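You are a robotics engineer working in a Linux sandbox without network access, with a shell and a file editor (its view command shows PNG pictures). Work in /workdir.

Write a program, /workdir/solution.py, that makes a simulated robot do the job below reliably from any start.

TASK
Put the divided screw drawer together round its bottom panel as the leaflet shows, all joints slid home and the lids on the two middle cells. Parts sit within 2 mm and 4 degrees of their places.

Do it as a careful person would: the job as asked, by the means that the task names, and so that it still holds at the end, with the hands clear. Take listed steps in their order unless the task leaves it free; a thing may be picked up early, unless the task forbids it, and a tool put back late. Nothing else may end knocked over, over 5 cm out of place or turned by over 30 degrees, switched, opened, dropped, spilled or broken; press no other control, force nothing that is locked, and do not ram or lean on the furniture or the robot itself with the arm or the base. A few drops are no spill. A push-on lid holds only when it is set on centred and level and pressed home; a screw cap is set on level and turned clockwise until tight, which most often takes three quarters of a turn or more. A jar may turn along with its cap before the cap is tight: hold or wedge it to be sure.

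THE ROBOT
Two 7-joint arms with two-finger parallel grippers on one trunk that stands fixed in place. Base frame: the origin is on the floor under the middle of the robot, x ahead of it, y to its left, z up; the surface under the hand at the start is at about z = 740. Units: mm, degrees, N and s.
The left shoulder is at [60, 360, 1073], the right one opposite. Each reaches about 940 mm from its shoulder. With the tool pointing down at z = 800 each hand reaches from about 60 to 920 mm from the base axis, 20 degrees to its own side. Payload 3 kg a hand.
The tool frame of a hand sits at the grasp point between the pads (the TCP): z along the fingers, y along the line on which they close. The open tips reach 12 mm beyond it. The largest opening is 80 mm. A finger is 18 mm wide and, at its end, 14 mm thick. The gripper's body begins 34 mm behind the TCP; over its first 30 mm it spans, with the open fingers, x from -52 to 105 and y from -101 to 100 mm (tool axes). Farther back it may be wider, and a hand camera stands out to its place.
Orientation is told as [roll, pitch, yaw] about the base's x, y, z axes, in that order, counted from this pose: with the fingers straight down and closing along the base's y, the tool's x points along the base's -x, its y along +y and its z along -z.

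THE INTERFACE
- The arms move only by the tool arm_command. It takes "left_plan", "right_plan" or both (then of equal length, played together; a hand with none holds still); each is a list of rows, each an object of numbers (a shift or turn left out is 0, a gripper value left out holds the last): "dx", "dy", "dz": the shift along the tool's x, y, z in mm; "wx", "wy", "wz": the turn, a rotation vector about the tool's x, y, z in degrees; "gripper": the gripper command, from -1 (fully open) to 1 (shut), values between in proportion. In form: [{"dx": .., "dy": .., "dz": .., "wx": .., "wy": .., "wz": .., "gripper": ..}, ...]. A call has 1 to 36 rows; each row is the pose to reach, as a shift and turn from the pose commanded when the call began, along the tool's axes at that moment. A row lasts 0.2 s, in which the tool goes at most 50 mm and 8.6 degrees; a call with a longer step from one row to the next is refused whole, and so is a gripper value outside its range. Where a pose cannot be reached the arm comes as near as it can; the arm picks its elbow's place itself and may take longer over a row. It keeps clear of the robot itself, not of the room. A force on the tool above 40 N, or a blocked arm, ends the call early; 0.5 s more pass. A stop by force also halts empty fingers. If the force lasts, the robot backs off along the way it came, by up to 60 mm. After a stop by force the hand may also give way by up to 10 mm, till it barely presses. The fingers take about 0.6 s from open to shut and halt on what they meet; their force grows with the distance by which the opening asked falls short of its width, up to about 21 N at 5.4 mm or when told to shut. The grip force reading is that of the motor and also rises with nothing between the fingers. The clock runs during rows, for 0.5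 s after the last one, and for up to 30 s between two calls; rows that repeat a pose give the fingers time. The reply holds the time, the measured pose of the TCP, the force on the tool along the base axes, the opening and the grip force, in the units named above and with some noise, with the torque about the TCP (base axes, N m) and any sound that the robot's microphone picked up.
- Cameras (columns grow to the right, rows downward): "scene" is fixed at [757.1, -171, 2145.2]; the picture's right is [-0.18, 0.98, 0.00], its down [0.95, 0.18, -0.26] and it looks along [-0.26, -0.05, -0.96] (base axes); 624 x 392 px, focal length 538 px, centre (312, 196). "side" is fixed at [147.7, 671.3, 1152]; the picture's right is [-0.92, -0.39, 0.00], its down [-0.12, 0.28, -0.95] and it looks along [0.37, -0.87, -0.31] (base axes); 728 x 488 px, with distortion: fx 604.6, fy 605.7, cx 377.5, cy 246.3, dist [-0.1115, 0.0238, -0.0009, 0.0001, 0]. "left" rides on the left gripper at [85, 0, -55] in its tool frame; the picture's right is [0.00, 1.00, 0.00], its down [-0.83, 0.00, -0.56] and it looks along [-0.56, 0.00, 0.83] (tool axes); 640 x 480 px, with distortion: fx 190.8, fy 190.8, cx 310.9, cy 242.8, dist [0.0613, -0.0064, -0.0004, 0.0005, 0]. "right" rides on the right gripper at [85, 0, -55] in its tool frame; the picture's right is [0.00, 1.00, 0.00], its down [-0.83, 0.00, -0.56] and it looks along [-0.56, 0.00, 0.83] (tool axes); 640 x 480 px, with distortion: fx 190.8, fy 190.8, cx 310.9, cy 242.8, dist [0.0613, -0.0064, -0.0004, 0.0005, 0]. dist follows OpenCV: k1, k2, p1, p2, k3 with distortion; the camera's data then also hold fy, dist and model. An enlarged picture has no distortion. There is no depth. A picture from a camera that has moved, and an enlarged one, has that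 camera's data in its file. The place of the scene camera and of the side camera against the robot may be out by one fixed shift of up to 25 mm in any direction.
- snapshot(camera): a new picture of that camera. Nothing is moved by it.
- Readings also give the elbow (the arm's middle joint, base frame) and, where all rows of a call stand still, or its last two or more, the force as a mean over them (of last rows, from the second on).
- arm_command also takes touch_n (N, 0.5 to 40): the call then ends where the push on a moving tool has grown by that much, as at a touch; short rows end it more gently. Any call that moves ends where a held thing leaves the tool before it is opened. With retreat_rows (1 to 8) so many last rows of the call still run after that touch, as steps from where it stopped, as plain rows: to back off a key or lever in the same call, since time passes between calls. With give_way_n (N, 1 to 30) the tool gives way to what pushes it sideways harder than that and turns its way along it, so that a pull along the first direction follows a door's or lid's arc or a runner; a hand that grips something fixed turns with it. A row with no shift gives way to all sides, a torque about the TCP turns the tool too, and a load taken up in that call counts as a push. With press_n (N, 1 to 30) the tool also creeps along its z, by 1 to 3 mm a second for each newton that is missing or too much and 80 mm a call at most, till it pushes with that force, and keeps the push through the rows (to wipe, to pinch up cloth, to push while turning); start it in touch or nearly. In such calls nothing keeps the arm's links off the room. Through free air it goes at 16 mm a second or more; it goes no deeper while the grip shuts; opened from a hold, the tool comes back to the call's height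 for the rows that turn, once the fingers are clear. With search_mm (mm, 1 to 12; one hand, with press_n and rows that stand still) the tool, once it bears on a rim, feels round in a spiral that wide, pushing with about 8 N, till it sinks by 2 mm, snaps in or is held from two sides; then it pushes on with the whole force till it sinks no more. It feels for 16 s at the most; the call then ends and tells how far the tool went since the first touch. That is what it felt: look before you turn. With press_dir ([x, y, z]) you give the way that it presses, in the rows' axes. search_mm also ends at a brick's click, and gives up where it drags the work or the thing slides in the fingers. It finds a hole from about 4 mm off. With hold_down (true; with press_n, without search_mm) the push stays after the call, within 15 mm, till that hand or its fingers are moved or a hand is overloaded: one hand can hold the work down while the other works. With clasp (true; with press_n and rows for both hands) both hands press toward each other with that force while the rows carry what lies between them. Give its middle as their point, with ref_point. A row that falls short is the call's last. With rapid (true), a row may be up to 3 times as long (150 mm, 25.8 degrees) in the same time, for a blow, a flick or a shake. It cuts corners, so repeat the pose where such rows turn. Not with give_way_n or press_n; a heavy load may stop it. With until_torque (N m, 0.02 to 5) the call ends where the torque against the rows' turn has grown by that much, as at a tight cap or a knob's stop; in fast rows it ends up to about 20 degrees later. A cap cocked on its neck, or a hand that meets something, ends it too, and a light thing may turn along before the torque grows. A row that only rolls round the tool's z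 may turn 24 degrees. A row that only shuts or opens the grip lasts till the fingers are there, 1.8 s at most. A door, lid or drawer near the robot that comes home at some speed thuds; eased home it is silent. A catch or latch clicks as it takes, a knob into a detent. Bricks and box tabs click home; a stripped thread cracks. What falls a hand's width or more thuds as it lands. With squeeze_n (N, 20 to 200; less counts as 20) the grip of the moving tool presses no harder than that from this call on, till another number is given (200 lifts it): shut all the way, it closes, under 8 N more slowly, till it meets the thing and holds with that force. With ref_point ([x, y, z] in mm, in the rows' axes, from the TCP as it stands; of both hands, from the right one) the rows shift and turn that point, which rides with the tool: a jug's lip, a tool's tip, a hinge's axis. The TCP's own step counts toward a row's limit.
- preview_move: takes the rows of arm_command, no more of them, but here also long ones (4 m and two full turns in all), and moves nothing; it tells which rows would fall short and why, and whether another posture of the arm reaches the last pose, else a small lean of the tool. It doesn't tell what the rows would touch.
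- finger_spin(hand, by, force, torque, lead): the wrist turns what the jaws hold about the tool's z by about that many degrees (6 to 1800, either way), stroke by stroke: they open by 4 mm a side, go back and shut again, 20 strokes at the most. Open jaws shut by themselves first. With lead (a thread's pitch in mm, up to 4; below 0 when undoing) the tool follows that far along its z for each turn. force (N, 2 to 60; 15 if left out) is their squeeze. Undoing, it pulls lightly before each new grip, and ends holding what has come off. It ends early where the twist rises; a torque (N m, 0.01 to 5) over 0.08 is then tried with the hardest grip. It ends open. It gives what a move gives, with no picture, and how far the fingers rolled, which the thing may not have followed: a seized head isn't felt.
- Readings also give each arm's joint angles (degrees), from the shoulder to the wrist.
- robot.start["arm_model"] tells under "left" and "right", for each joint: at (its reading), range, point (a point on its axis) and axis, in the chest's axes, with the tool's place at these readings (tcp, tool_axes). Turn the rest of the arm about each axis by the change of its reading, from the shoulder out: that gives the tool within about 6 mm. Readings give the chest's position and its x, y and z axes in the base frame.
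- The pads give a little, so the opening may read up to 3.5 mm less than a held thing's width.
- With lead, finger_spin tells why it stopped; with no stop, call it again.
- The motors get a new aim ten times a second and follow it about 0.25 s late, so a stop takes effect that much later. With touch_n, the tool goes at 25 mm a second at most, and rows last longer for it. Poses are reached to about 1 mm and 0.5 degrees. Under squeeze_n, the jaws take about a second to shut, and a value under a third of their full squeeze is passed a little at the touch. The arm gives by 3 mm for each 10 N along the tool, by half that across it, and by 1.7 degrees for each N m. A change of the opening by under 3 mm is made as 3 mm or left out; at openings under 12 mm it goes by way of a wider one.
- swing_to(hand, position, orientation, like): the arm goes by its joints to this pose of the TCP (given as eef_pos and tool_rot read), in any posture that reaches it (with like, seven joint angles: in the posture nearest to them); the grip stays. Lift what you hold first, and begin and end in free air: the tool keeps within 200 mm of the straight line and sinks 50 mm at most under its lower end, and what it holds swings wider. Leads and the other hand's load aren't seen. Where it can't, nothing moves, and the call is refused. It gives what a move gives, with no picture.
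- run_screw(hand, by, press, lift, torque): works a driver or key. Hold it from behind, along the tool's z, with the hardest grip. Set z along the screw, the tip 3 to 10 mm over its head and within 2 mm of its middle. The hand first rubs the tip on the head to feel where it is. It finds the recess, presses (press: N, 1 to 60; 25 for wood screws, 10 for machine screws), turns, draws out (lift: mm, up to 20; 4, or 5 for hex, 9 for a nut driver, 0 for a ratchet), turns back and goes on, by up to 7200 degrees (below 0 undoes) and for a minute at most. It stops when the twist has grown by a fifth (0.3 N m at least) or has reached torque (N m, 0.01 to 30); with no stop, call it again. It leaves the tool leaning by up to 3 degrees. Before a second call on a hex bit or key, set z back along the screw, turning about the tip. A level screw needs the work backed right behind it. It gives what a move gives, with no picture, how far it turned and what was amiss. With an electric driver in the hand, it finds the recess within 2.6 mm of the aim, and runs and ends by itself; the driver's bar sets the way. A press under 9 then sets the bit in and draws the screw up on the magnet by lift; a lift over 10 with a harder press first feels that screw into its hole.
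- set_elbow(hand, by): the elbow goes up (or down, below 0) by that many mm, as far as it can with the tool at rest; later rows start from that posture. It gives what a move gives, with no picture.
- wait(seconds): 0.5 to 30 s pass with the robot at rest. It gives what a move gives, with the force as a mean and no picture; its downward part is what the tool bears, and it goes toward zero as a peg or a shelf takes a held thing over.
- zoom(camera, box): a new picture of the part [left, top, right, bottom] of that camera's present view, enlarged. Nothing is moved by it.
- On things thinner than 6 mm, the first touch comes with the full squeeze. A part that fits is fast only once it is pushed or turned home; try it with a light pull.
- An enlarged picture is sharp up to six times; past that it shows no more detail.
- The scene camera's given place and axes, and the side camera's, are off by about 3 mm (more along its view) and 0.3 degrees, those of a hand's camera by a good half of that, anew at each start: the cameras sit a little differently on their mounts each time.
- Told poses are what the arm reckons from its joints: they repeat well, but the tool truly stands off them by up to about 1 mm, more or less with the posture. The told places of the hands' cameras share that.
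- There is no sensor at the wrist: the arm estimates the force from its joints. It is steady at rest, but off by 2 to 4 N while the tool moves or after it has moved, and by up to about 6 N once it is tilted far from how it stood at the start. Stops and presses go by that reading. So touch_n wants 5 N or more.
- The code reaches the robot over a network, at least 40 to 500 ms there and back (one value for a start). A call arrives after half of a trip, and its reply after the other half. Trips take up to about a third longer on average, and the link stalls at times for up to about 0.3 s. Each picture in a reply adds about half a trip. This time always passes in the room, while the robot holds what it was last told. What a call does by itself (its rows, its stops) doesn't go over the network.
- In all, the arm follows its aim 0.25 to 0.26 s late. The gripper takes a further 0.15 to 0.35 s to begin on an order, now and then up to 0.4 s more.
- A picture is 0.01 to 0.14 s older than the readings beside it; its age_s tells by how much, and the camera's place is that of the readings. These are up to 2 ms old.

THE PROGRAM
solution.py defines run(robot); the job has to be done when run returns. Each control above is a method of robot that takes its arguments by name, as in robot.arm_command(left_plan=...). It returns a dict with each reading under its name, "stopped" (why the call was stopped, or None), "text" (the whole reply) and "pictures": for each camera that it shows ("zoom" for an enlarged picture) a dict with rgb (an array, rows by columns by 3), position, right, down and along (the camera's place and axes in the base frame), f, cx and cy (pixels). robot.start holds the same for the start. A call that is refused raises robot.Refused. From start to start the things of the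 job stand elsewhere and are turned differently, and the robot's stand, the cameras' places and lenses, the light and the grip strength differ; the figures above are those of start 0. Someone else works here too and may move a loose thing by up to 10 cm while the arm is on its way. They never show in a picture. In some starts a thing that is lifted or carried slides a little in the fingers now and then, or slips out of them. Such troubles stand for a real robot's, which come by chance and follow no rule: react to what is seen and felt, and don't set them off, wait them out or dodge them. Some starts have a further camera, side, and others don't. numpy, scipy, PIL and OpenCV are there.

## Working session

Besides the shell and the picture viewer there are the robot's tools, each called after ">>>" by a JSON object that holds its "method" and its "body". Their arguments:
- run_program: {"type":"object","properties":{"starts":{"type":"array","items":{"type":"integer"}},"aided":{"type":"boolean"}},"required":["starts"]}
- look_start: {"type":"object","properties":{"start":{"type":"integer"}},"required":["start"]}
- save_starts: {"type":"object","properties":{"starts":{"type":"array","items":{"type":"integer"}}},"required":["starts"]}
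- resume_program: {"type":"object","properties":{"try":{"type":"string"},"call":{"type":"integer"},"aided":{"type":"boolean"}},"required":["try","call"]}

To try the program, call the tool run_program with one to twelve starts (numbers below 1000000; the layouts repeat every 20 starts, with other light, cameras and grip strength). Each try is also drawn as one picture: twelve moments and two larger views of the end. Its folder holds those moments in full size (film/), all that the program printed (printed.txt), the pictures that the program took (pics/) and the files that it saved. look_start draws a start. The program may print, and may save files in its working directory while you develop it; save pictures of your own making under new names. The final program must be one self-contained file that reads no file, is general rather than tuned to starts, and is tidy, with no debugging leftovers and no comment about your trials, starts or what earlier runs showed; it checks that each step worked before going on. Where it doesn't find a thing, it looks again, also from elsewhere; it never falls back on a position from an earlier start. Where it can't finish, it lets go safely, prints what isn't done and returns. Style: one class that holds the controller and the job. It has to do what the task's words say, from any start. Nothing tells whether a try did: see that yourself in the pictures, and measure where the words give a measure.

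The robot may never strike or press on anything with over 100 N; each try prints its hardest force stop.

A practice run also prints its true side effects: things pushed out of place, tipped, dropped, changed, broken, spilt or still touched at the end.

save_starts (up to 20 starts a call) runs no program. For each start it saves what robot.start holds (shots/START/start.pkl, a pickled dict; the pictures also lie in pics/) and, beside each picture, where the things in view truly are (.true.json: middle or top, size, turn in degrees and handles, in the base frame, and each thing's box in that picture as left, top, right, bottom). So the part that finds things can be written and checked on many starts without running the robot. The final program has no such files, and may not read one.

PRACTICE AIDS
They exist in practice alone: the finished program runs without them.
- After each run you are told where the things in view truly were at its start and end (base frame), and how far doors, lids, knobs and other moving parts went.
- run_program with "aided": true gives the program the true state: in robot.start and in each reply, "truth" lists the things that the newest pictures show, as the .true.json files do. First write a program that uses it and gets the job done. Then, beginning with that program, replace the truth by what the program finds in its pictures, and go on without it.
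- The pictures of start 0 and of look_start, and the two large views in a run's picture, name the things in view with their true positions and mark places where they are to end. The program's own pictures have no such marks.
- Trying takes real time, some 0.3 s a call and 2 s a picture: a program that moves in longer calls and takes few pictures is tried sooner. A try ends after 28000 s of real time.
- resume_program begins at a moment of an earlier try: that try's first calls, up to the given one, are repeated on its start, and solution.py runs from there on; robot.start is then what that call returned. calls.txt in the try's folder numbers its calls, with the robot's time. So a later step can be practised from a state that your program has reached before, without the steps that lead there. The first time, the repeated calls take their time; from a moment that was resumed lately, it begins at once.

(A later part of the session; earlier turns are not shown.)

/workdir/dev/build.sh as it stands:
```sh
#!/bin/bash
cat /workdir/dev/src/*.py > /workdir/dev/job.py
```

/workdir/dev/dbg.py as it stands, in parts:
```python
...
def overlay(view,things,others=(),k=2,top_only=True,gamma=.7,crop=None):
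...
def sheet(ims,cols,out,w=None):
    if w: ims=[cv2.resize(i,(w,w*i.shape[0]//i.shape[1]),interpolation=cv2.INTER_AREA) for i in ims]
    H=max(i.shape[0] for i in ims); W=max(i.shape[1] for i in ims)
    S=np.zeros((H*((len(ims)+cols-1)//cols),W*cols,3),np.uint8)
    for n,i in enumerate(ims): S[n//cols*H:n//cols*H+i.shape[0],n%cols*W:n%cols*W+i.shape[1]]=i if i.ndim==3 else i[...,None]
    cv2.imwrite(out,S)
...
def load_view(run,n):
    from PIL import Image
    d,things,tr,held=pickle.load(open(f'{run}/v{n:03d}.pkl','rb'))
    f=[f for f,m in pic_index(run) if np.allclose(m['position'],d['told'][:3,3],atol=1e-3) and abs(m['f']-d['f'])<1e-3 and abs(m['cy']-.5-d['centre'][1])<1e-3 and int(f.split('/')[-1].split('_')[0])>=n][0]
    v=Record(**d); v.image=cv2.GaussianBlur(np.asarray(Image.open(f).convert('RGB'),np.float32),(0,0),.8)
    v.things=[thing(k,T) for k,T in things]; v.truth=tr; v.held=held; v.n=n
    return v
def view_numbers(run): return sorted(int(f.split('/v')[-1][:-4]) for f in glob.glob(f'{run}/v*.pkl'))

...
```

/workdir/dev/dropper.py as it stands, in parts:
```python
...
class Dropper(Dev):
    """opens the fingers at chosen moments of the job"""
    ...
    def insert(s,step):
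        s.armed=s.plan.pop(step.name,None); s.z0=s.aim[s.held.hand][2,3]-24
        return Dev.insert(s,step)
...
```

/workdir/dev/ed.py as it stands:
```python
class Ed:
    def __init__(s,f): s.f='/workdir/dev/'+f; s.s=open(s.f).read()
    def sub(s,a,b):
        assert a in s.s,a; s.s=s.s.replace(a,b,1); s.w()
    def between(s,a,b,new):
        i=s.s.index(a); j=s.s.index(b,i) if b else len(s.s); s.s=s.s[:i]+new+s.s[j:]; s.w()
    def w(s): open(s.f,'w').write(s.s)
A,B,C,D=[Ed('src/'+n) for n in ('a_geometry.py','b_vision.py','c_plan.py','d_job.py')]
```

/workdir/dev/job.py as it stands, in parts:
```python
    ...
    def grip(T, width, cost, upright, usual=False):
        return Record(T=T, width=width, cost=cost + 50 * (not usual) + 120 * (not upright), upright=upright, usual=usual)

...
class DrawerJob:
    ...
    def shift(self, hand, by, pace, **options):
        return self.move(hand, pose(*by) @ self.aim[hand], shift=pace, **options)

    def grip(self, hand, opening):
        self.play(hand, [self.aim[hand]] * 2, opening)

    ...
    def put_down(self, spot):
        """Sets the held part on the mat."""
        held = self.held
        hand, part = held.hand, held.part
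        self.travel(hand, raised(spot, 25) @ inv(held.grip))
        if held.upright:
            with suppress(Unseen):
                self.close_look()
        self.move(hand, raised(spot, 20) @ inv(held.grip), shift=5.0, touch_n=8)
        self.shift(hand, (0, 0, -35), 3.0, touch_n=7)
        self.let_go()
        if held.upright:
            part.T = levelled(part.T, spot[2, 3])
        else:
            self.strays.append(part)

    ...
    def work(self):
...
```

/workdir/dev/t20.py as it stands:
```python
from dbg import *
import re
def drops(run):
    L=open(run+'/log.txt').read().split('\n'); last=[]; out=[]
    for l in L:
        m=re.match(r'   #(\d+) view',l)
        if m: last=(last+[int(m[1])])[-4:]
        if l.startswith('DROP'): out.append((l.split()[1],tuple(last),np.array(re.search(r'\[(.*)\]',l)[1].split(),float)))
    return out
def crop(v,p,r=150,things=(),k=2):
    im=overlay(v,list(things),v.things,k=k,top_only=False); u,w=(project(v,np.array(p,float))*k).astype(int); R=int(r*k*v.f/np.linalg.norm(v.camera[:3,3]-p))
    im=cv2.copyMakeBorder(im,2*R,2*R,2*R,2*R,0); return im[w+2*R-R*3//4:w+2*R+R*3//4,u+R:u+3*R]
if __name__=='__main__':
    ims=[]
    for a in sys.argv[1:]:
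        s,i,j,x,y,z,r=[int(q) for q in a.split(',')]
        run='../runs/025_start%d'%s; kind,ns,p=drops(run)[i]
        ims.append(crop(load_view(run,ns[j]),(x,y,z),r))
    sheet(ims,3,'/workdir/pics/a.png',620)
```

```bash
cd /workdir; cat > dev/notes.sh <<'E'
#!/bin/bash
grep -E "^(=====|TROUBLE|NOTE)" $1/log.txt | grep -v unwind | sed -E 's/NOTE //; s/ +/ /g; s/([0-9])\.[0-9]+/\1/g; s/-0\b/0/g; s/\. / /g; s/\[ /[/; s/ \]/]/; s/\.\]/]/; s/^hand over \([^)]*\).*/HO/; s/^DROP (\w+).*/DROP/; s/^take (\w)\w+ (\w+) \(([^|]*)\|[^)]*\)/take \1 w\2 (\3)/; s/^shove (\w)\w+ \(([^|]*)\|[^)]*\) \(([^|]*)\|[^)]*\)/shove \1 \2> \3/; s/^truth err \[-?[012] -?[012] -?[012]\]//; s/^hunt \w+/hunt/' | grep -vE "^depth \[-?[01] -?[01] -?[01]\]|slipped out" | awk '/^=====/{printf "\n%s:",$0;next}{printf " %s;",$0}' | sed -E 's/===== //' | grep -v ":$" | awk '!s[$0]++' | cut -c1-${2:-700}; echo
E
for r in runs/033_*; do echo $r; dev/notes.sh $r ; done
```

```text
runs/033_start41
 plan {'front': 'lift', 'short divider 3': 'lift', 'short divider 1': 'carry', 'long divider 2': 'lift'};
lid: DROP; hunt (637 -165 757 | y-57 p0 r0);  tilt 0; cost -54; take r w13 (0 0 12 ) usual 0 29;
short: DROP; hunt (593 -179 748 | y-88 p0 r-89);  tilt 90; cost 159; take r w46 (-64 -9 0 ) 0 62; HO;
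lid: DROP; hunt (597 -147 757 | y158 p0 r0);  tilt 0; cost -59; take r w13 (0 0 12 ) usual 0 29;
long: DROP; hunt (651 -168 748 | y-164 p0 r89);  tilt 90; cost 132; take r w46 (-64 5 0 ) 0 62; HO;
lid: DROP; hunt (572 -253 757 | y67 p0 r0);  tilt 0; cost -63; take r w13 (0 0 12 ) usual 0 29;
side: DROP; hunt (547 -241 750 | y167 p0 r-89);  tilt 90; cost 183; take r w72 (-64 -6 0 ) 0 80; depth [0 0 -2]; HO;
lid: DROP; hunt (623 -172 757 | y-84 p0 r0);  tilt 0; TROUBLE not found: short, side; hunt (623 -172 757 | y-84 p0 r0);  tilt 0; hunt (480 295 748 | y0 p0 r-102); truth err [0 0 6] tilt 90; hunt (480 238 749 | y0 p0 r-84);  tilt 85; cost -55; take r w13 (0 0 12 ) usual 0 29; TROUBLE no hand gets at the fallen short; hunt (480 295 742 | y0 p0 r-90);  tilt 90; hunt (479 238 748 | y0 p0 r-84);  tilt 85; cost 408; shove l 581 295 753 > 521 295 753  0; hunt (428 295 742 | y2 p0 r-89);  tilt 90; cost 171; take l w46 (-64 -9 0 ) 0 62; HO; cost 393; blocker side; hunt (478 237 746 | y1 p0 r-89);  tilt 90; cost 162; take l w72 (64 -6 0 ) 0 80; HO;
front: DROP; hunt (617 -275 753 | y-178 p0 r-89);  tilt 90; cost 200; take r w72 (64 -4 0 ) 0 80; HO;

runs/033_start53
 plan {'long divider 2': 'lift', 'left side': 'carry', 'front': 'lift', 'lid 1': 'lift'};
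lid: TROUBLE the arm does not reach that far;
short: DROP; hunt (473 -12 748 | y-48 p0 r-89);  tilt 90; cost 153; take r w46 (64 -9 0 ) 0 62; HO;
lid: DROP; hunt (486 -111 757 | y-114 p0 r0);  tilt 0; cost -62; take r w13 (0 0 12 ) usual 0 29;
long: DROP; hunt (516 -25 748 | y150 p0 r90);  tilt 90; cost 137; take r w46 (-90 5 0 ) 0 62; HO;
lid: DROP; hunt (419 -143 758 | y120 p0 r0);  tilt 0; cost -52; take l w13 (0 0 12 ) usual 0 29;
side: DROP; hunt (361 -102 751 | y71 p1 r-95);  tilt 96; cost 166; take l w72 (-64 -6 0 ) 5 80; HO;
lid: DROP; hunt (407 -144 757 | y87 p0 r0);  tilt 0; cost -56; take l w13 (0 0 12 ) usual 0 29;
front: DROP; hunt (428 -124 753 | y165 p0 r-90);  tilt 90; cost 191; take r w72 (-64 -4 0 ) 0 80; HO;

runs/033_start55
 plan {'front': 'lift', 'left side': 'lift', 'lid 1': 'lift', 'lid 2': 'carry'};
lid: DROP; hunt (570 -235 757 | y-72 p0 r0);  tilt 0; cost -59; take r w13 (0 0 12 ) usual 0 29;
short: TROUBLE the arm does not reach that far;
lid: DROP; hunt (536 -305 758 | y-136 p-1 r-145);  tilt 145; cost 119; take r w52 (0 -2 -8 ) 4 68; HO;
long: DROP; hunt (551 -328 748 | y129 p0 r-90);  tilt 90; cost 154; take r w46 (-64 -9 0 ) 0 62; HO;
lid: DROP; hunt (534 -232 757 | y107 p3 r-179);  tilt 180; cost 110; take r w52 (0 0 -9 ) 3 68; HO;
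side: DROP; hunt (454 -211 750 | y50 p-2 r-92);  tilt 93; cost 166; take r w72 (64 -6 0 ) 3 80; HO;
lid: DROP; hunt (555 -261 757 | y56 p0 r0);  tilt 0; cost -63; take r w13 (0 0 12 ) usual 0 29;
front: DROP; hunt (502 -269 781 | y-134 p0 r0);  tilt 0; cost -64; take r w16 (0 0 26 ) usual 0 32;
```

```bash
cd /workdir && awk '/===== side/{f=1} f&&/hand over/{g=1} /===== lid/{g=0;f=0} g' runs/033_start41/log.txt | grep -v "^miss" | sed -E 's/ T \[[^]]*\]//; s/J \[[^]]*\]//' | cut -c1-170 | tail -22
```

```text
NOTE hand over (10.00 -0.00 26.00 | y-0.00 p0.00 r180.00) (439.43 -12.26 1021.91 | y0.00 p45.00 r-135.00) (500.57 12.26 978.09 | y0.16 p45.12 r135.12)
   #346 arm_c r t892 [439.1, -12.1, 1021.3] [-44.9, -45.1, 179.8] F [2.1, 1.9, -0.7] g 71.7     
   #347 arm_c l t898 [535.5, 61.2, 1014.0] [44.8, -45.2, 179.9] F [-1.5, 1.2, 0.0] g 29.7     
   #348 view left f386
   #349 view right f205
fit ['side'] sup 0.71 m0.71 n777 step [ 2.39 -2.45  2.5  -0.19 -0.37  0.05]
   #350 arm_c l t904 [504.7, 12.3, 978.3] [44.9, -45.3, 180.0] F [-1.5, 2.3, -0.1] g 29.7  {'touch_n': 10}   
   #351 arm_c l t905 [504.3, 12.0, 978.4] [45.1, -45.1, 179.8] F [-1.7, 2.0, 0.8] g 11.7     
   #352 arm_c r t907 [439.4, -12.2, 1021.1] [-45.1, -45.2, 179.7] F [1.1, 2.6, 2.3] g 80.1     
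   #353 arm_c r t909 [469.8, -55.2, 1051.9] [-45.1, -45.1, 179.7] F [1.4, 3.0, 1.9] g 80.1     
   #354 arm_c r t915 [399.1, -600.4, 1058.7] [0.0, -0.2, -0.1] F [0.5, 1.5, -1.0] g 80.1     
   #355 arm_c l t918 [489.8, 199.3, 915.7] [0.1, -0.2, -179.7] F [0.5, -3.1, 0.0] g 11.7     
   #356 arm_c l t920 [490.1, 199.8, 827.1] [0.1, -0.2, -179.7] F [0.6, -1.2, -0.3] g 11.7     
   #357 view left f328
   #358 view left f436
fit sup 0.80 m0.77 n478 step [ 0.25 -0.48  2.03  0.    0.57  0.11]
wider sup 0.86 m0.82 n434 step [-4.83 -0.49 -8.91 -0.    0.55  0.11]
in hand [ 0.78 -0.47  2.04 -0.    0.81  0.11]
   #359 arm_c l t930 [489.2, 198.9, 823.8] [-0.3, -0.6, -179.7] F [-0.2, -0.2, 0.9] g 11.7  {'touch_n': 8}   
   #360 arm_c l t933 [489.6, 198.9, 804.3] [-0.2, -0.5, -179.7] F [-0.2, 0.1, 0.3] g 11.7  {'touch_n': 7} stopped in row 9 (left hand): the force on the tool changed by a
   #361 arm_c l t934 [488.9, 199.7, 804.3] [0.2, -0.8, -179.7] F [-0.9, 0.7, -0.9] g 22.8     
   #362 arm_c l t936 [488.9, 199.7, 843.9] [0.1, -0.8, -179.7] F [-1.9, 0.2, -1.1] g 22.8     
```

```bash
cd /workdir && grep -A14 "^   #362 " runs/033_start41/log.txt | grep -v "^miss" | sed -E 's/ T \[[^]]*\]//' | cut -c1-190; grep -n -i "thud\|knock\|click" runs/033_start41/log.txt | cut -c1-40 | tr '\n' ' '; cd dev; python3 - <<'E'
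from t20 import *
run='../runs/033_start41'
for n in view_numbers(run):
    if 355<n<385:
        v=load_view(run,n); print(n,[(t['name'][:8],t['centre'],t.get('tilt')) for t in v.truth if abs(t['centre'][0]-480)<40 and t['centre'][1]>170])
sheet([overlay(load_view(run,n),[],k=1) for n in (357,358)],2,'/workdir/pics/a.png',640)
E
```

```text
   #362 arm_c l t936 [488.9, 199.7, 843.9] [0.1, -0.8, -179.7] F [-1.9, 0.2, -1.1] g 22.8 J [58, 13, -35, 144, 18, 26, -172]    
===== lid
   #364 arm_c l t938 [489.2, 199.5, 914.9] [0.1, -0.8, -179.7] F [1.0, -0.8, 0.2] g 22.8 J [60, 0, -40, 144, 0, 35, -160]    
   #365 arm_c l t942 [698.3, 78.7, 914.7] [0.0, 0.3, -57.8] F [0.0, -0.5, 0.3] g 28.8 J [58, 45, -45, 88, 35, 61, -53]    
   #366 arm_c l t944 [698.6, 78.1, 890.1] [0.0, 0.3, -58.1] F [-1.5, -0.5, -0.4] g 28.8 J [57, 47, -43, 88, 36, 58, -53]    
   #367 view left f1150
fit ['lid'] sup 0.89 m0.89 n167 step [-0.03  0.8  -0.    0.    0.    0.02]
   #368 arm_c l t946 [699.3, 78.9, 810.5] [0.1, 0.0, -57.6] F [-0.3, -2.1, 0.2] g 28.8 J [55, 54, -39, 88, 40, 52, -55]    
   #369 arm_c l t949 [698.9, 79.1, 764.6] [0.0, 0.0, -57.6] F [-0.9, 0.2, -0.3] g 28.8 J [53, 59, -37, 86, 43, 49, -56] {'touch_n': 12}   
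88:   #45 arm_c r t125 [631.2, -169.1, 8 761:   #375 arm_c l t960 [602.9, -166.1, 1247:   #613 arm_c r t1634 [621.3, -219. 357 [('dovetail', [480.0, 200.0, 799.0], 0), ('short di', [479.0, 260.0, 763.0], 0), ('hold-dow', [464.0, 598.0, 768.0], 0), ('clamp bo', [500.0, 605.0, 747.0], 0)]
358 [('dovetail', [480.0, 200.0, 799.0], 0), ('short di', [479.0, 260.0, 763.0], 0), ('hold-dow', [464.0, 598.0, 768.0], 0), ('clamp bo', [500.0, 605.0, 747.0], 0)]
367 [('dovetail', [479.0, 238.0, 749.0], 85), ('short di', [480.0, 296.0, 743.0], 90)]
380 [('dovetail', [479.0, 238.0, 749.0], 85), ('short di', [480.0, 296.0, 743.0], 90), ('hold-dow', [464.0, 598.0, 768.0], 0), ('clamp bo', [500.0, 605.0, 747.0], 0)]
384 [('dovetail', [479.0, 238.0, 749.0], 85), ('short di', [480.0, 296.0, 743.0], 90), ('hold-dow', [464.0, 598.0, 768.0], 0), ('clamp bo', [500.0, 605.0, 747.0], 0)]
```

View /workdir/pics/a.png

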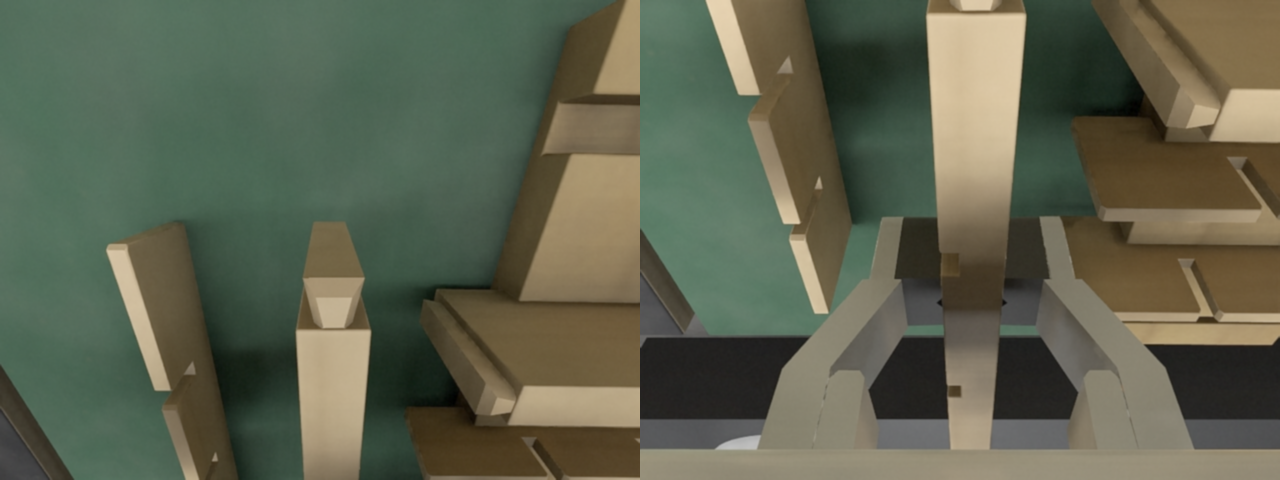

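```bash
cd /workdir/dev && python3 - <<'E'
from ed import *
D.sub('''        """Sets the held part on the mat."""''','''        """Sets the held part on the mat. It comes to rest between the barely opened fingers before they leave."""''')
D.sub('''        self.shift(hand, (0, 0, -35), 3.0, touch_n=7)
''','''        self.shift(hand, (0, 0, -35), 3.0, touch_n=7)
        self.grip(hand, self.gap[hand] + 3.2)
''')
E
./build.sh; cat > ../solution.py <<'E'
import sys; sys.path.insert(0,'/workdir/dev')
from dropper import *
def run(robot): Dropper(robot,3,only=['front','left side','right side','back','long divider 1','long divider 2','short divider 1']).work()
E
```

```text
(no output)
```

>>> {"method": "run_program", "body": {"starts": [60,61,62,64,65,66], "aided": true}}

```text
start 60: the program ran to its end; ended at 1326 s after 716 calls; force stops 1, the hardest at 40 N; side effects: none; picture: runs/034_start60/film.png
truly, at the start (base frame, mm): drawer bottom panel middle [503.0, -127.0, 743.0], turned 172.0 degrees; walnut drawer front middle [558.0, -474.0, 784.0], turned -106.0 degrees; drawer back middle [614.0, -490.0, 784.0], turned 74.0 degrees; dovetailed drawer side middle [499.0, 104.0, 784.0], turned 109.0 degrees; long divider middle [447.0, -443.0, 771.0], turned -106.0 degrees; walnut cell lid middle [317.0, -98.0, 752.0], turned 159.0 degrees; dovetailed drawer side middle [554.0, 123.0, 784.0], turned 109.0 degrees; long divider middle [502.0, -459.0, 771.0], turned -106.0 degrees; walnut cell lid middle [347.0, -522.0, 752.0], turned 3.0 degrees; short divider middle [334.0, 48.0, 771.0], turned -71.0 degrees; short divider middle [389.0, 67.0, 771.0], turned -71.0 degrees; short divider middle [444.0, 86.0, 771.0], turned -71.0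 degrees; five-slot stand middle [444.0, 86.0, 752.0], turned -71.0 degrees; screw drawer leaflet middle [800.0, -253.0, 873.0], turned -91.0 degrees; four-slot stand middle [530.0, -466.0, 752.0], turned -106.0 degrees
truly, at the end (base frame, mm): drawer bottom panel middle [502.0, -127.0, 743.0], turned 172.0 degrees; walnut drawer front middle [513.0, -44.0, 776.0], turned 172.0 degrees; drawer back middle [489.0, -212.0, 776.0], turned -8.0 degrees; dovetailed drawer side middle [393.0, -112.0, 776.0], turned -98.0 degrees; long divider middle [497.0, -154.0, 769.0], turned 172.0 degrees; walnut cell lid middle [527.0, -132.0, 797.0], turned 82.0 degrees; dovetailed drawer side middle [609.0, -143.0, 776.0], turned 82.0 degrees; long divider middle [505.0, -101.0, 769.0], turned 172.0 degrees; walnut cell lid middle [475.0, -124.0, 797.0], turned 82.0 degrees; short divider middle [449.0, -120.0, 769.0], turned -98.0 degrees; short divider middle [501.0, -128.0, 769.0], turned -98.0 degrees; short divider middle [554.0, -135.0, 769.0], turned -98.0 degrees; hold-down arm middle [414.0, 598.0, 768.0], turned -90.0 degrees; hold-down arm middle [342.0, 598.0, 768.0], turned -90.0 degrees; stop block middle [486.0, 635.0, 760.0], turned -90.0 degrees; clamp board middle [450.0, 605.0, 747.0], turned -90.0 degrees
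front: the part slipped out of the fingers
right side: the part is not where it was
right side: the part slipped out of the fingers
right side: stopped in row 1 (right hand): the force on the tool passed its limit at 40 N (the readings are from after the stop); the commanded pose is now the measured one
back: the part slipped out of the fingers
long divider 2: the part slipped out of the fingers
The drawer is put together.

start 61: the program ran to its end; ended at 841 s after 521 calls; force stops 0; side effects: none; picture: runs/034_start61/film.png
truly, at the start (base frame, mm): drawer bottom panel middle [577.0, -205.0, 743.0], turned 127.0 degrees; walnut drawer front middle [561.0, -596.0, 784.0], turned -102.0 degrees; drawer back middle [618.0, -608.0, 784.0], turned 78.0 degrees; dovetailed drawer side middle [528.0, 80.0, 784.0], turned 89.0 degrees; long divider middle [448.0, -571.0, 771.0], turned -102.0 degrees; walnut cell lid middle [376.0, -195.0, 752.0], turned 13.0 degrees; dovetailed drawer side middle [586.0, 79.0, 784.0], turned 89.0 degrees; long divider middle [505.0, -584.0, 771.0], turned -102.0 degrees; walnut cell lid middle [456.0, -392.0, 752.0], turned -35.0 degrees; short divider middle [354.0, 82.0, 771.0], turned -91.0 degrees; short divider middle [412.0, 81.0, 771.0], turned -91.0 degrees; short divider middle [470.0, 80.0, 771.0], turned -91.0 degrees; five-slot stand middle [470.0, 80.0, 752.0], turned -91.0 degrees; screw drawer leaflet middle [866.0, -161.0, 873.0], turned -93.0 degrees; four-slot stand middle [533.0, -590.0, 752.0], turned -102.0 degrees
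truly, at the end (base frame, mm): drawer bottom panel middle [578.0, -204.0, 743.0], turned 127.0 degrees; walnut drawer front middle [510.0, -255.0, 776.0], turned -53.0 degrees; drawer back middle [646.0, -153.0, 776.0], turned 127.0 degrees; dovetailed drawer side middle [643.0, -291.0, 776.0], turned 37.0 degrees; long divider middle [599.0, -188.0, 769.0], turned -53.0 degrees; walnut cell lid middle [562.0, -183.0, 797.0], turned 37.0 degrees; dovetailed drawer side middle [513.0, -117.0, 776.0], turned -143.0 degrees; long divider middle [557.0, -220.0, 769.0], turned -53.0 degrees; walnut cell lid middle [594.0, -226.0, 797.0], turned -53.0 degrees; short divider middle [610.0, -246.0, 769.0], turned -143.0 degrees; short divider middle [578.0, -204.0, 769.0], turned -143.0 degrees; short divider middle [546.0, -162.0, 769.0], turned -143.0 degrees; hold-down arm middle [392.0, 599.0, 768.0], turned -90.0 degrees; hold-down arm middle [464.0, 599.0, 768.0], turned -90.0 degrees; clamp board middle [500.0, 605.0, 747.0], turned -90.0 degrees; stop block middle [536.0, 635.0, 760.0], turned -90.0 degrees
back: the part slipped out of the fingers
long divider 1: the part slipped out of the fingers
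long divider 2: the part slipped out of the fingers
The drawer is put together.

start 62: the program ran to its end; ended at 1255 s after 588 calls; force stops 0; side effects: none; picture: runs/034_start62/film.png
truly, at the start (base frame, mm): drawer bottom panel middle [545.0, -296.0, 743.0], turned -161.0 degrees; walnut drawer front middle [489.0, -483.0, 784.0], turned -87.0 degrees; drawer back middle [547.0, -480.0, 784.0], turned 93.0 degrees; dovetailed drawer side middle [579.0, 124.0, 784.0], turned 76.0 degrees; long divider middle [373.0, -489.0, 771.0], turned -87.0 degrees; walnut cell lid middle [606.0, -124.0, 752.0], turned -74.0 degrees; dovetailed drawer side middle [635.0, 110.0, 784.0], turned 76.0 degrees; long divider middle [431.0, -486.0, 771.0], turned -87.0 degrees; walnut cell lid middle [291.0, -531.0, 752.0], turned -125.0 degrees; short divider middle [410.0, 165.0, 771.0], turned -104.0 degrees; short divider middle [466.0, 151.0, 771.0], turned -104.0 degrees; short divider middle [523.0, 138.0, 771.0], turned -104.0 degrees; five-slot stand middle [523.0, 138.0, 752.0], turned -104.0 degrees; four-slot stand middle [460.0, -485.0, 752.0], turned -87.0 degrees; screw drawer leaflet middle [812.0, -147.0, 873.0], turned -93.0 degrees
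truly, at the end (base frame, mm): drawer bottom panel middle [360.0, -118.0, 743.0], turned -91.0 degrees; walnut drawer front middle [276.0, -115.0, 776.0], turned -91.0 degrees; drawer back middle [445.0, -121.0, 776.0], turned 88.0 degrees; dovetailed drawer side middle [358.0, -227.0, 776.0], turned -2.0 degrees; long divider middle [386.0, -119.0, 769.0], turned -91.0 degrees; walnut cell lid middle [360.0, -92.0, 797.0], turned -2.0 degrees; dovetailed drawer side middle [362.0, -9.0, 776.0], turned 178.0 degrees; long divider middle [333.0, -117.0, 769.0], turned -91.0 degrees; walnut cell lid middle [360.0, -145.0, 797.0], turned -1.0 degrees; short divider middle [359.0, -171.0, 769.0], turned 178.0 degrees; short divider middle [360.0, -118.0, 769.0], turned 178.0 degrees; short divider middle [361.0, -65.0, 769.0], turned -2.0 degrees; hold-down arm middle [414.0, 648.0, 768.0], turned -90.0 degrees; hold-down arm middle [342.0, 648.0, 768.0], turned -90.0 degrees; clamp board middle [450.0, 655.0, 747.0], turned -90.0 degrees; stop block middle [486.0, 685.0, 760.0], turned -90.0 degrees
front: the part slipped out of the fingers
left side: the part slipped out of the fingers
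short divider 1: the part slipped out of the fingers
The drawer is put together.

start 64: the program ran to its end; ended at 1208 s after 554 calls; force stops 0; side effects: none; picture: runs/034_start64/film.png
truly, at the start (base frame, mm): drawer bottom panel middle [501.0, -179.0, 743.0], turned 12.0 degrees; walnut drawer front middle [535.0, -537.0, 784.0], turned -59.0 degrees; drawer back middle [585.0, -507.0, 784.0], turned 121.0 degrees; dovetailed drawer side middle [599.0, 90.0, 784.0], turned 95.0 degrees; long divider middle [436.0, -596.0, 771.0], turned -59.0 degrees; walnut cell lid middle [306.0, -291.0, 752.0], turned -140.0 degrees; dovetailed drawer side middle [657.0, 95.0, 784.0], turned 95.0 degrees; long divider middle [485.0, -566.0, 771.0], turned -59.0 degrees; walnut cell lid middle [290.0, -456.0, 752.0], turned -119.0 degrees; short divider middle [426.0, 76.0, 771.0], turned -85.0 degrees; short divider middle [484.0, 81.0, 771.0], turned -85.0 degrees; short divider middle [541.0, 86.0, 771.0], turned -85.0 degrees; screw drawer leaflet middle [814.0, -318.0, 873.0], turned -87.0 degrees; five-slot stand middle [541.0, 86.0, 752.0], turned -85.0 degrees; four-slot stand middle [510.0, -551.0, 752.0], turned -59.0 degrees; backer insert middle [558.0, 605.0, 760.0], turned -86.0 degrees
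truly, at the end (base frame, mm): drawer bottom panel middle [501.0, -179.0, 743.0], turned 12.0 degrees; walnut drawer front middle [484.0, -96.0, 776.0], turned -168.0 degrees; drawer back middle [518.0, -262.0, 776.0], turned 12.0 degrees; dovetailed drawer side middle [394.0, -201.0, 776.0], turned -78.0 degrees; long divider middle [506.0, -205.0, 769.0], turned 12.0 degrees; walnut cell lid middle [527.0, -174.0, 797.0], turned -78.0 degrees; dovetailed drawer side middle [608.0, -157.0, 776.0], turned 102.0 degrees; long divider middle [495.0, -152.0, 769.0], turned 12.0 degrees; walnut cell lid middle [475.0, -184.0, 797.0], turned 12.0 degrees; short divider middle [449.0, -189.0, 769.0], turned -78.0 degrees; short divider middle [501.0, -179.0, 769.0], turned -78.0 degrees; short divider middle [552.0, -168.0, 769.0], turned -78.0 degrees; hold-down arm middle [414.0, 598.0, 768.0], turned -90.0 degrees; hold-down arm middle [342.0, 598.0, 768.0], turned -90.0 degrees; stop block middle [486.0, 635.0, 760.0], turned -90.0 degrees; clamp board middle [450.0, 605.0, 747.0], turned -90.0 degrees
front: the part slipped out of the fingers
left side: the part slipped out of the fingers
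back: the part slipped out of the fingers
The drawer is put together.

start 65: the program ran to its end; ended at 1063 s after 591 calls; force stops 0; side effects: none; picture: runs/034_start65/film.png
truly, at the start (base frame, mm): drawer bottom panel middle [539.0, -165.0, 743.0], turned -157.0 degrees; walnut drawer front middle [635.0, -526.0, 784.0], turned -93.0 degrees; drawer back middle [692.0, -529.0, 784.0], turned 87.0 degrees; dovetailed drawer side middle [541.0, 120.0, 784.0], turned 98.0 degrees; long divider middle [519.0, -519.0, 771.0], turned -93.0 degrees; walnut cell lid middle [359.0, -99.0, 752.0], turned 13.0 degrees; dovetailed drawer side middle [598.0, 129.0, 784.0], turned 98.0 degrees; long divider middle [577.0, -522.0, 771.0], turned -93.0 degrees; walnut cell lid middle [355.0, -355.0, 752.0], turned 93.0 degrees; short divider middle [369.0, 96.0, 771.0], turned -82.0 degrees; short divider middle [426.0, 104.0, 771.0], turned -82.0 degrees; short divider middle [483.0, 112.0, 771.0], turned -82.0 degrees; five-slot stand middle [483.0, 112.0, 752.0], turned -82.0 degrees; screw drawer leaflet middle [836.0, -122.0, 873.0], turned -87.0 degrees; four-slot stand middle [606.0, -524.0, 752.0], turned -93.0 degrees
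truly, at the end (base frame, mm): drawer bottom panel middle [537.0, -163.0, 743.0], turned -157.0 degrees; walnut drawer front middle [504.0, -85.0, 776.0], turned -157.0 degrees; drawer back middle [569.0, -241.0, 776.0], turned 23.0 degrees; dovetailed drawer side middle [437.0, -206.0, 776.0], turned -67.0 degrees; long divider middle [547.0, -188.0, 769.0], turned -157.0 degrees; walnut cell lid middle [562.0, -152.0, 797.0], turned 23.0 degrees; dovetailed drawer side middle [637.0, -120.0, 776.0], turned 113.0 degrees; long divider middle [527.0, -138.0, 769.0], turned -157.0 degrees; walnut cell lid middle [513.0, -174.0, 797.0], turned 113.0 degrees; short divider middle [488.0, -184.0, 769.0], turned -67.0 degrees; short divider middle [537.0, -163.0, 769.0], turned -67.0 degrees; short divider middle [586.0, -142.0, 769.0], turned -67.0 degrees; hold-down arm middle [392.0, 648.0, 768.0], turned -90.0 degrees; hold-down arm middle [464.0, 648.0, 768.0], turned -90.0 degrees; clamp board middle [500.0, 655.0, 747.0], turned -90.0 degrees; stop block middle [536.0, 685.0, 760.0], turned -90.0 degrees
front: the part slipped out of the fingers
right side: the part slipped out of the fingers
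long divider 1: the part slipped out of the fingers
The drawer is put together.

start 66: the program ran to its end; ended at 1011 s after 590 calls; force stops 0; side effects: none; picture: runs/034_start66/film.png
truly, at the start (base frame, mm): drawer bottom panel middle [489.0, 31.0, 743.0], turned -37.0 degrees; walnut drawer front middle [559.0, -276.0, 784.0], turned -99.0 degrees; drawer back middle [616.0, -286.0, 784.0], turned 81.0 degrees; dovetailed drawer side middle [542.0, 283.0, 784.0], turned 80.0 degrees; long divider middle [445.0, -258.0, 771.0], turned -99.0 degrees; walnut cell lid middle [298.0, 114.0, 752.0], turned -84.0 degrees; dovetailed drawer side middle [599.0, 274.0, 784.0], turned 80.0 degrees; long divider middle [502.0, -267.0, 771.0], turned -99.0 degrees; walnut cell lid middle [330.0, -183.0, 752.0], turned -111.0 degrees; short divider middle [370.0, 313.0, 771.0], turned -100.0 degrees; short divider middle [428.0, 303.0, 771.0], turned -100.0 degrees; short divider middle [485.0, 293.0, 771.0], turned -100.0 degrees; five-slot stand middle [485.0, 293.0, 752.0], turned -100.0 degrees; screw drawer leaflet middle [791.0, 0.0, 873.0], turned -87.0 degrees; four-slot stand middle [530.0, -272.0, 752.0], turned -99.0 degrees
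truly, at the end (base frame, mm): drawer bottom panel middle [491.0, 30.0, 743.0], turned -38.0 degrees; walnut drawer front middle [439.0, -37.0, 776.0], turned -37.0 degrees; drawer back middle [543.0, 96.0, 776.0], turned 142.0 degrees; dovetailed drawer side middle [577.0, -37.0, 776.0], turned 52.0 degrees; long divider middle [507.0, 50.0, 769.0], turned -37.0 degrees; walnut cell lid middle [512.0, 13.0, 797.0], turned -128.0 degrees; dovetailed drawer side middle [403.0, 95.0, 776.0], turned -128.0 degrees; long divider middle [474.0, 8.0, 769.0], turned -37.0 degrees; walnut cell lid middle [469.0, 45.0, 797.0], turned -127.0 degrees; short divider middle [533.0, -3.0, 769.0], turned -128.0 degrees; short divider middle [491.0, 29.0, 769.0], turned -128.0 degrees; short divider middle [448.0, 61.0, 769.0], turned 52.0 degrees; hold-down arm middle [414.0, 798.0, 768.0], turned -90.0 degrees; hold-down arm middle [342.0, 798.0, 768.0], turned -90.0 degrees; clamp board middle [450.0, 805.0, 747.0], turned -90.0 degrees; stop block middle [486.0, 835.0, 760.0], turned -90.0 degrees
front: the part slipped out of the fingers
short divider 1: the part slipped out of the fingers
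long divider 1: the part slipped out of the fingers
long divider 2: the part slipped out of the fingers
The drawer is put together.
```

```bash
cd /workdir; for r in runs/034_*; do echo $r; dev/notes.sh $r | grep -v plan; done
```

```text
runs/034_start60
front: DROP; hunt (506 -96 781 | y-176 p0 r0);  tilt 0;
front: cost -62; take r w16 (0 0 26 ) usual 0 32;
right side: TROUBLE the part is not where it was; hunt (621 146 746 | y109 p0 r-89);  tilt 90;
right side: cost 158; take l w72 (64 -6 0 ) 0 80; HO; hunt (459 207 745 | y-166 p0 r-89);  tilt 90;
right side: cost 393; blocker short; hunt (459 207 746 | y-165 p0 r-89);  tilt 90; cost 180; take r w72 (64 -6 0 ) 0 80; TROUBLE stopped in row 1 (right hand): the force on the tool passed its limit at 40 N (the readings are from after the stop); the commanded pose is now the measured one; hunt (459 207 746 | y-165 p0 r-89);  tilt 90;
right side: cost 256; take r w72 (64 -6 0 ) 0 80; HO;
back: DROP; hunt (585 -483 771 | y74 p0 r-89);  tilt 90;
back: cost 171; take r w72 (64 0 0 ) 0 80; HO;
long divider 2: DROP; hunt (446 -443 770 | y-106 p0 r0);  tilt 0;
long divider 2: cost -55; take r w6 (34 0 17 ) usual 0 22;

runs/034_start61
back: DROP; hunt (617 -605 784 | y78 p0 r0);  tilt 0;
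back: cost -57; take r w16 (0 0 26 ) usual 0 32;
long divider 1: DROP; hunt (503 -582 771 | y-102 p0 r0);  tilt 0;
long divider 1: cost -62; take r w6 (34 0 17 ) usual 0 22;
long divider 2: DROP; hunt (446 -570 770 | y-102 p0 r0);  tilt 0;
long divider 2: cost -57; take r w6 (34 0 17 ) usual 0 22;

runs/034_start62
front: DROP; hunt (490 -483 783 | y-87 p0 r0);  tilt 0;
front: cost -57; take r w16 (0 0 26 ) usual 0 32;
left side: DROP; hunt (391 0 775 | y169 p0 r-3);  tilt 3;
left side: cost -53; take l w12 (10 0 26 ) usual 3 28;
short divider 1: DROP; hunt (524 137 770 | y-103 p0 r0);  tilt 0;
short divider 1: cost -67; take l w6 (-10 0 17 ) usual 0 22;

runs/034_start64
front: DROP; hunt (552 -526 784 | y-59 p0 r-52);  tilt 52;
front: cost 381; shove r 628 -654 788 > 547 -517 788  0; hunt (478 -406 777 | y-57 p-4 r-53);  tilt 54; cost 116; take r w16 (0 0 26 ) usual 9 56;
left side: DROP; hunt (671 96 786 | y94 p0 r32);  tilt 33;
left side: cost 0; take l w12 (10 0 26 ) usual 32 28; depth [3 -3 1];
back: DROP; hunt (583 -504 783 | y122 p0 r0);  tilt 0;
back: cost -58; take r w16 (0 0 26 ) usual 0 32;

runs/034_start65
front: DROP; hunt (562 -200 753 | y-143 p0 r-89);  tilt 90;
front: cost 185; take r w72 (64 -4 0 ) 0 80; HO;
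right side: DROP; hunt (524 84 776 | y98 p0 r-72);  tilt 73;
right side: cost 176; take l w72 (-64 -2 0 ) 17 80; HO;
long divider 1: DROP; hunt (576 -521 771 | y-93 p0 r0);  tilt 0;
long divider 1: cost -60; take r w6 (34 0 17 ) usual 0 22;

runs/034_start66
front: DROP; hunt (548 -276 785 | y-99 p0 r30);  tilt 31;
front: cost 72; take r w16 (0 0 26 ) usual 0 48;
short divider 1: hunt (488 295 770 | y-99 p0 r0);  tilt 0;
short divider 1: cost -58; take l w6 (-10 0 17 ) usual 0 22;
long divider 1: DROP; hunt (433 -118 761 | y-36 p0 r24); truth err [3 0 -1] tilt 25;
long divider 1: cost 0; take l w6 (-34 0 17 ) usual 9 30;
long divider 2: DROP; hunt (449 -264 770 | y-98 p0 r0); truth err [3 -1 -1] tilt 0;
long divider 2: cost -57; take r w6 (34 0 17 ) usual 0 22;
```

```bash
cd /workdir && cat > dev/seg.sh <<'E'
#!/bin/bash
# seg.sh RUN from to
awk -v a=$2 -v b=$3 '/^   #[0-9]+ /{n=substr($1,2)+0} n>=a&&n<=b' $1/log.txt | grep -v "^miss" | sed -E 's/ T \[[^]]*\]//; s/J \[[^]]*\]//; s/ +/ /g; s/, / /g; s/arm_c //; s/stopped in row/STOP/; s/touch_n/tn/; s/the force on the tool //' | cut -c1-${4:-150}
E
chmod +x dev/seg.sh; grep -n -B1 "=====\|TROUBLE" runs/034_start60/log.txt | grep -o "#[0-9]*\|=====.*\|TROUBLE.\{20\}" | tr '\n' ' '; cd dev;  python3 - <<'E'
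from t20 import *
run='../runs/034_start60'; last=None
for n in view_numbers(run):
    if n<260:
        v=load_view(run,n); a=[(t['centre'],t.get('tilt')) for t in v.truth if 'drawer side' in t['name']]
        if a!=last: print(n,a); last=a
E
```

```text
===== front TROUBLE the part slipped ou ===== front ===== left side ===== right side TROUBLE the part is not whe ===== right side TROUBLE the part slipped ou ===== right side TROUBLE stopped in row 1 (r ===== right side ===== back TROUBLE the part slipped ou ===== back ===== short divider 1 ===== short divider 2 ===== short divider 3 ===== long divider 1 ===== long divider 2 TROUBLE the part slipped ou ===== long divider 2 ===== lid 1 ===== lid 2 3 [([499.0, 104.0, 784.0], 0), ([554.0, 123.0, 784.0], 0)]
110 [([499.0, 104.0, 784.0], 0), ([611.0, -145.0, 870.0], 0)]
111 [([499.0, 104.0, 784.0], 0), ([610.0, -145.0, 870.0], 0)]
113 [([499.0, 104.0, 784.0], 0), ([610.0, -144.0, 853.0], 1)]
114 [([499.0, 104.0, 784.0], 0), ([610.0, -145.0, 853.0], 1)]
121 [([499.0, 104.0, 784.0], 0), ([610.0, -145.0, 833.0], 1)]
125 [([499.0, 104.0, 784.0], 0), ([610.0, -146.0, 776.0], 0)]
135 [([499.0, 104.0, 784.0], 0), ([609.0, -144.0, 776.0], 0)]
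148 [([660.0, 160.0, 801.0], 0), ([609.0, -144.0, 776.0], 0)]
159 [([622.0, 146.0, 746.0], 90), ([609.0, -144.0, 776.0], 0)]
194 [([483.0, 2.0, 985.0], 47), ([609.0, -144.0, 776.0], 0)]
195 [([483.0, 1.0, 985.0], 47), ([609.0, -144.0, 776.0], 0)]
205 [([422.0, 240.0, 801.0], 0), ([609.0, -144.0, 776.0], 0)]
216 [([419.0, 242.0, 776.0], 0), ([609.0, -144.0, 776.0], 0)]
225 [([460.0, 208.0, 746.0], 90), ([609.0, -144.0, 776.0], 0)]
```

```bash
cd /workdir && dev/seg.sh runs/034_start60 137 159; echo ...; dev/seg.sh runs/034_start60 197 226 | grep -v "^fit"; echo ...; grep -n "40 N" runs/034_start60/log.txt | head -1 | cut -c1-20
```

```text
 #137 view left f262
fit ['panel' 'front' 'side'] sup 0.90 m0.90 n1641 step [ 1.02 -0.6 -0. -0. -0. 0. ]
 front 0.87 0.87 [-0.36 0.89 0.08 -0.36 0.12 -0.05]
 left side 0.91 0.91 [-0.91 0.48 -0.02 -0.91 0.28 0.4 ]
===== right side
 #139 l t252 [507.8 77.0 934.8] [0.1 -0.3 -71.1] F [-1.6 -0.7 -0.4] g 27.9 
 #140 view left f381
fit ['side'] sup 0.91 m0.90 n360 step [-0.16 -0.05 0. -0. 0. 0.03]
 #141 l t254 [495.8 113.8 855.3] [0.1 -0.2 -71.2] F [-0.2 1.6 0.9] g 27.9 
 #142 l t256 [495.4 113.7 810.3] [0.0 -0.2 -71.2] F [-0.8 -0.5 2.3] g 27.9 {'tn': 12} 
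 #143 l t258 [495.6 113.7 810.3] [-0.2 0.2 -71.2] F [-0.1 -0.1 1.3] g 11.8 
 #144 l t259 [495.2 113.8 834.1] [-0.3 0.2 -71.2] F [-1.0 -0.1 -2.6] g 11.8 
 #145 l t261 [495.0 113.9 915.2] [-0.3 0.2 -71.2] F [0.5 1.0 -1.2] g 11.8 
 #146 l t262 [656.9 169.3 914.3] [-0.2 0.0 -70.9] F [-1.4 -0.4 1.1] g 11.8 
 #147 l t264 [656.9 168.9 827.8] [-0.1 0.0 -70.9] F [0.6 0.8 0.6] g 11.8 
 #148 view left f325
 #149 view left f442
fit sup 0.81 m0.77 n437 step [ 0.46 0.46 1.07 -0. 1.17 -0.32]
wider sup 0.81 m0.77 n438 step [ 0.34 0.47 0.08 0. 7.17 -0.33]
in hand [ 0.6 0.46 1.37 -0. 0.97 -0.32]
 #150 l t276 [656.6 168.9 824.1] [0.1 -1.1 -71.4] F [0.1 -0.7 0.9] g 11.8 {'tn': 8} 
 #151 l t279 [656.7 168.7 802.5] [0.1 -0.6 -71.2] F [-0.7 0.1 0.6] g 11.8 {'tn': 7} STOP 10 (left hand): changed by as much as was asked; the commande
 #152 l t280 [656.8 168.8 803.2] [-0.3 -0.9 -71.2] F [0.0 0.5 2.1] g 14.7 
 #153 l t281 [656.8 168.8 803.2] [-0.3 -0.9 -71.2] F [0.0 0.5 2.1] g 25.8 
 #154 l t283 [656.6 169.0 843.2] [-0.2 -0.9 -71.3] F [-0.1 0.8 0.2] g 25.8 
 #155 l t285 [656.3 168.6 979.3] [-0.3 -0.8 -71.2] F [-0.6 1.0 -0.4] g 25.8 
 #156 l t287 [399.7 560.6 1060.2] [-0.1 -0.5 -0.2] F [-0.7 -1.8 0.1] g 25.8 
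 #158 r t294 [669.3 132.3 929.6] [0.0 0.1 -70.6] F [-0.4 -0.3 -1.1] g 27.7 
 #159 view right f389
fit ['side'] sup 0.30 m0.24 n360 step [ 4.86 -1.57 -0. -0. -0. -0.1 ]
TROUBLE the part is not where it was
...
 #197 r t385 [507.9 -31.0 994.2] [-45.0 -15.2 155.5] F [-0.2 1.0 1.5] g 11.8 
 #198 l t387 [430.0 31.0 1006.0] [-45.1 15.0 -24.7] F [-1.8 1.9 0.9] g 79.9 
 #199 l t389 [457.7 65.4 1046.9] [-45.1 15.0 -24.7] F [-1.9 2.7 -1.1] g 79.9 
 #200 l t392 [400.2 560.4 1059.2] [-0.2 0.1 0.2] F [-1.8 -1.6 -0.5] g 79.9 
NOTE unwind [124.0 -31.0 -89.1 141.8 34.5 9.2 -155.9]
 #201 r t397 [399.2 -600.3 1060.3] [0.0 0.3 0.0] F [0.8 -0.7 0.1] g 11.8 
 #202 swing r t398 [399.5 -600.1 1060.7] [0.0 0.0 0.0] F [1.3 -1.0 0.0] g 11.8 {'position': [400.0 -600.0 1060.0] 'orientation': [0 0 0] 'like': [-32 
 #203 r t404 [450.7 251.9 914.4] [0.0 0.1 -159.6] F [0.2 0.2 0.1] g 11.8 
 #204 r t406 [452.4 251.3 827.8] [-0.1 0.1 -159.7] F [-0.1 -0.4 2.4] g 11.8 
 #205 view right f329
 #206 view right f442
wider sup 0.86 m0.84 n606 step [ 5.88 0.91 3.37 -0. 6.18 0.01]
in hand [ 1.94 0.91 0.07 -0. 0.35 0. ]
 #207 r t414 [450.9 252.6 821.8] [-0.1 -0.6 -159.7] F [-1.3 -1.0 0.8] g 11.8 {'tn': 8} 
 #208 r t416 [450.5 252.9 802.7] [-0.1 -0.6 -159.7] F [-1.5 -0.4 2.0] g 11.8 {'tn': 7} STOP 9 (right hand): changed by as much as was asked; the comma
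 #209 r t418 [450.5 252.9 802.7] [-0.2 -0.6 -159.7] F [-1.2 -0.5 2.2] g 14.7 
 #210 r t419 [450.5 252.9 802.7] [-0.2 -0.6 -159.7] F [-1.2 -0.4 2.3] g 25.8 
 #211 r t421 [450.5 252.6 842.4] [-0.2 -0.6 -159.7] F [0.5 1.1 0.4] g 25.8 
 #212 r t423 [451.0 252.8 979.6] [-0.1 -0.6 -159.7] F [-0.4 -1.8 1.1] g 25.8 
 #213 r t429 [400.7 -601.0 1060.0] [0.0 -0.2 0.0] F [-0.5 -0.7 1.3] g 25.8 
 #215 l t434 [393.3 230.3 927.4] [-0.2 0.0 -159.6] F [0.1 0.5 2.0] g 28.0 
 #216 view left f386
 #217 l t436 [429.1 244.6 847.9] [-0.1 0.0 -159.4] F [-2.8 1.0 0.9] g 28.0 
 #218 l t438 [429.0 244.4 802.6] [-0.1 0.0 -159.4] F [-1.0 -0.1 0.1] g 28.0 {'tn': 12} 
 #219 l t440 [429.1 244.5 802.6] [-0.1 0.0 -159.4] F [-0.9 0.1 0.1] g 11.8 
 #220 l t441 [428.5 244.5 825.6] [-0.1 0.0 -159.4] F [0.2 1.0 -1.6] g 11.8 
 #221 l t443 [429.1 244.5 915.4] [-0.1 0.0 -159.3] F [0.3 2.3 -0.7] g 0.0 STOP 5 (left hand): the held thing left the tool; the commanded pose is now 
TROUBLE the part slipped out of the fingers
 #222 l t444 [428.7 244.3 980.0] [-0.1 0.0 -159.3] F [-0.2 -0.1 0.1] g 0.0 
 #223 l t449 [400.5 559.7 1059.9] [-0.1 0.0 0.0] F [-0.5 -0.3 1.7] g 0.0 
 #224 r t455 [377.9 263.6 995.9] [-0.4 -0.5 -30.6] F [0.1 -1.1 0.8] g 25.8 
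 #225 view right f365
 #226 r t458 [394.9 202.5 998.7] [-0.2 -0.2 59.6] F [-0.2 -0.7 0.1] g 25.8 
...
583:   #280 arm_c r 
```

```bash
cd /workdir/dev && cat layouts.py | head -30; ls *.py *.pkl | tr '\n' ' '; grep -l plan_pushes t*.py
```

```text
from lib import *
import glob
def truth(s):
    T={}
    for f in glob.glob(f'/workdir/shots/{s}/pics/*.true.json'):
        for t in json.load(open(f))['things']: T[(t['name'],tuple(t['centre']))]=t
    return list(T.values())
if __name__=='__main__':
  W=np.full((4*400,5*480,3),255,np.uint8)
  for s in range(20):
    im=np.full((400,480,3),255,np.uint8)
    def px(P): P=np.atleast_2d(P); return np.c_[(450-P[:,1])*.38,(1100-P[:,0])*.38].round().astype(np.int32)
    def box(c,sz,yaw,col):
        P=np.array([[1,1,0],[1,-1,0],[-1,-1,0],[-1,1,0]])*np.r_[sz[:2],0]/2@rz(yaw).T+c
        cv2.polylines(im,[px(P)],True,col,1,cv2.LINE_AA)
    for t in truth(s):
        box(t['centre'],t['size'],t['yaw'],(0,0,0))
        if 'panel' in t['name']: box(t['centre'],[254,185],t['yaw'],(0,0,255))
    for y,col in ((360,(255,0,0)),(-360,(0,160,0))):
        cv2.circle(im,tuple(px([60,y])[0].tolist()),int(800*.38),col,1,cv2.LINE_AA)
    cv2.putText(im,str(s),(5,20),0,.7,(0,0,0)); cv2.rectangle(im,(0,0),(479,399),(128,128,128))
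    W[s//5*400:s//5*400+400,s%5*480:s%5*480+480]=im
  cv2.imwrite('../pics/a.png',W)
dbg.py devrun.py dropper.py droprun.py drops.pkl ed.py fallback_026.py harness.py inhand.py job.py layouts.py lib.py mock.py mont.py plot.py rect.py t1.py t10.py t11.py t12.py t13.py t14.py t15.py t16.py t17.py t18.py t19.py t2.py t20.py t21.py t22.py t23.py t23b.py t24.py t25.py t26.py t27.py t28.py t3.py t4.py t5.py t6.py t7.py t8.py t9.py t12.py
```

```bash
cd /workdir && dev/seg.sh runs/034_start60 274 284 | grep -v "^fit"
```

```text
 #274 view left f370
NOTE hunt side (459.43 207.80 746.18 | y-165.94 p-0.12 r-89.97)
NOTE truth err [-1. -0. 0.] tilt 90
 #275 l t582 [400.2 560.2 1060.1] [-0.5 -0.1 -0.3] F [-0.2 -0.7 0.6] g 19.5 
NOTE cost 180.14
NOTE take right 72.00 (64.00 -6.00 0.00 | y0.00 p0.00 r-90.00) 0.13 80
 #277 r t588 [396.8 192.2 918.1] [0.2 0.3 13.9] F [0.4 -1.7 1.2] g 79.7 
 #278 r t590 [397.2 192.6 808.1] [0.1 0.3 14.0] F [-0.1 0.0 1.5] g 79.7 
 #279 r t593 [397.5 191.3 752.4] [0.0 0.3 13.8] F [0.3 -0.6 3.7] g 79.7 {'tn': 7} 
NOTE depth [ 0.09 -0.96 -0.08]
 #280 r t594 [397.4 191.8 752.4] [0.0 0.1 14.3] F [0.2 0.4 0.3] g 71.5 STOP 1 (right hand): passed its limit at 40 N (the readings are from 
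 #281 r t596 [397.5 192.0 812.6] [0.0 0.2 14.3] F [-0.1 0.1 0.0] g 71.0 
TROUBLE STOP 1 (right hand): passed its limit at 40 N (the readings are from after the stop); the commanded pose is now the measured one
 #282 r t599 [397.1 192.1 914.6] [0.0 0.2 14.3] F [1.2 -2.2 0.2] g 71.0 
 #283 r t600 [397.4 191.7 979.5] [0.0 0.1 14.2] F [-0.1 -0.4 0.6] g 71.0 
 #284 r t605 [400.2 -599.3 1059.7] [0.2 -0.1 -0.1] F [-0.9 0.6 0.6] g 71.0 
```

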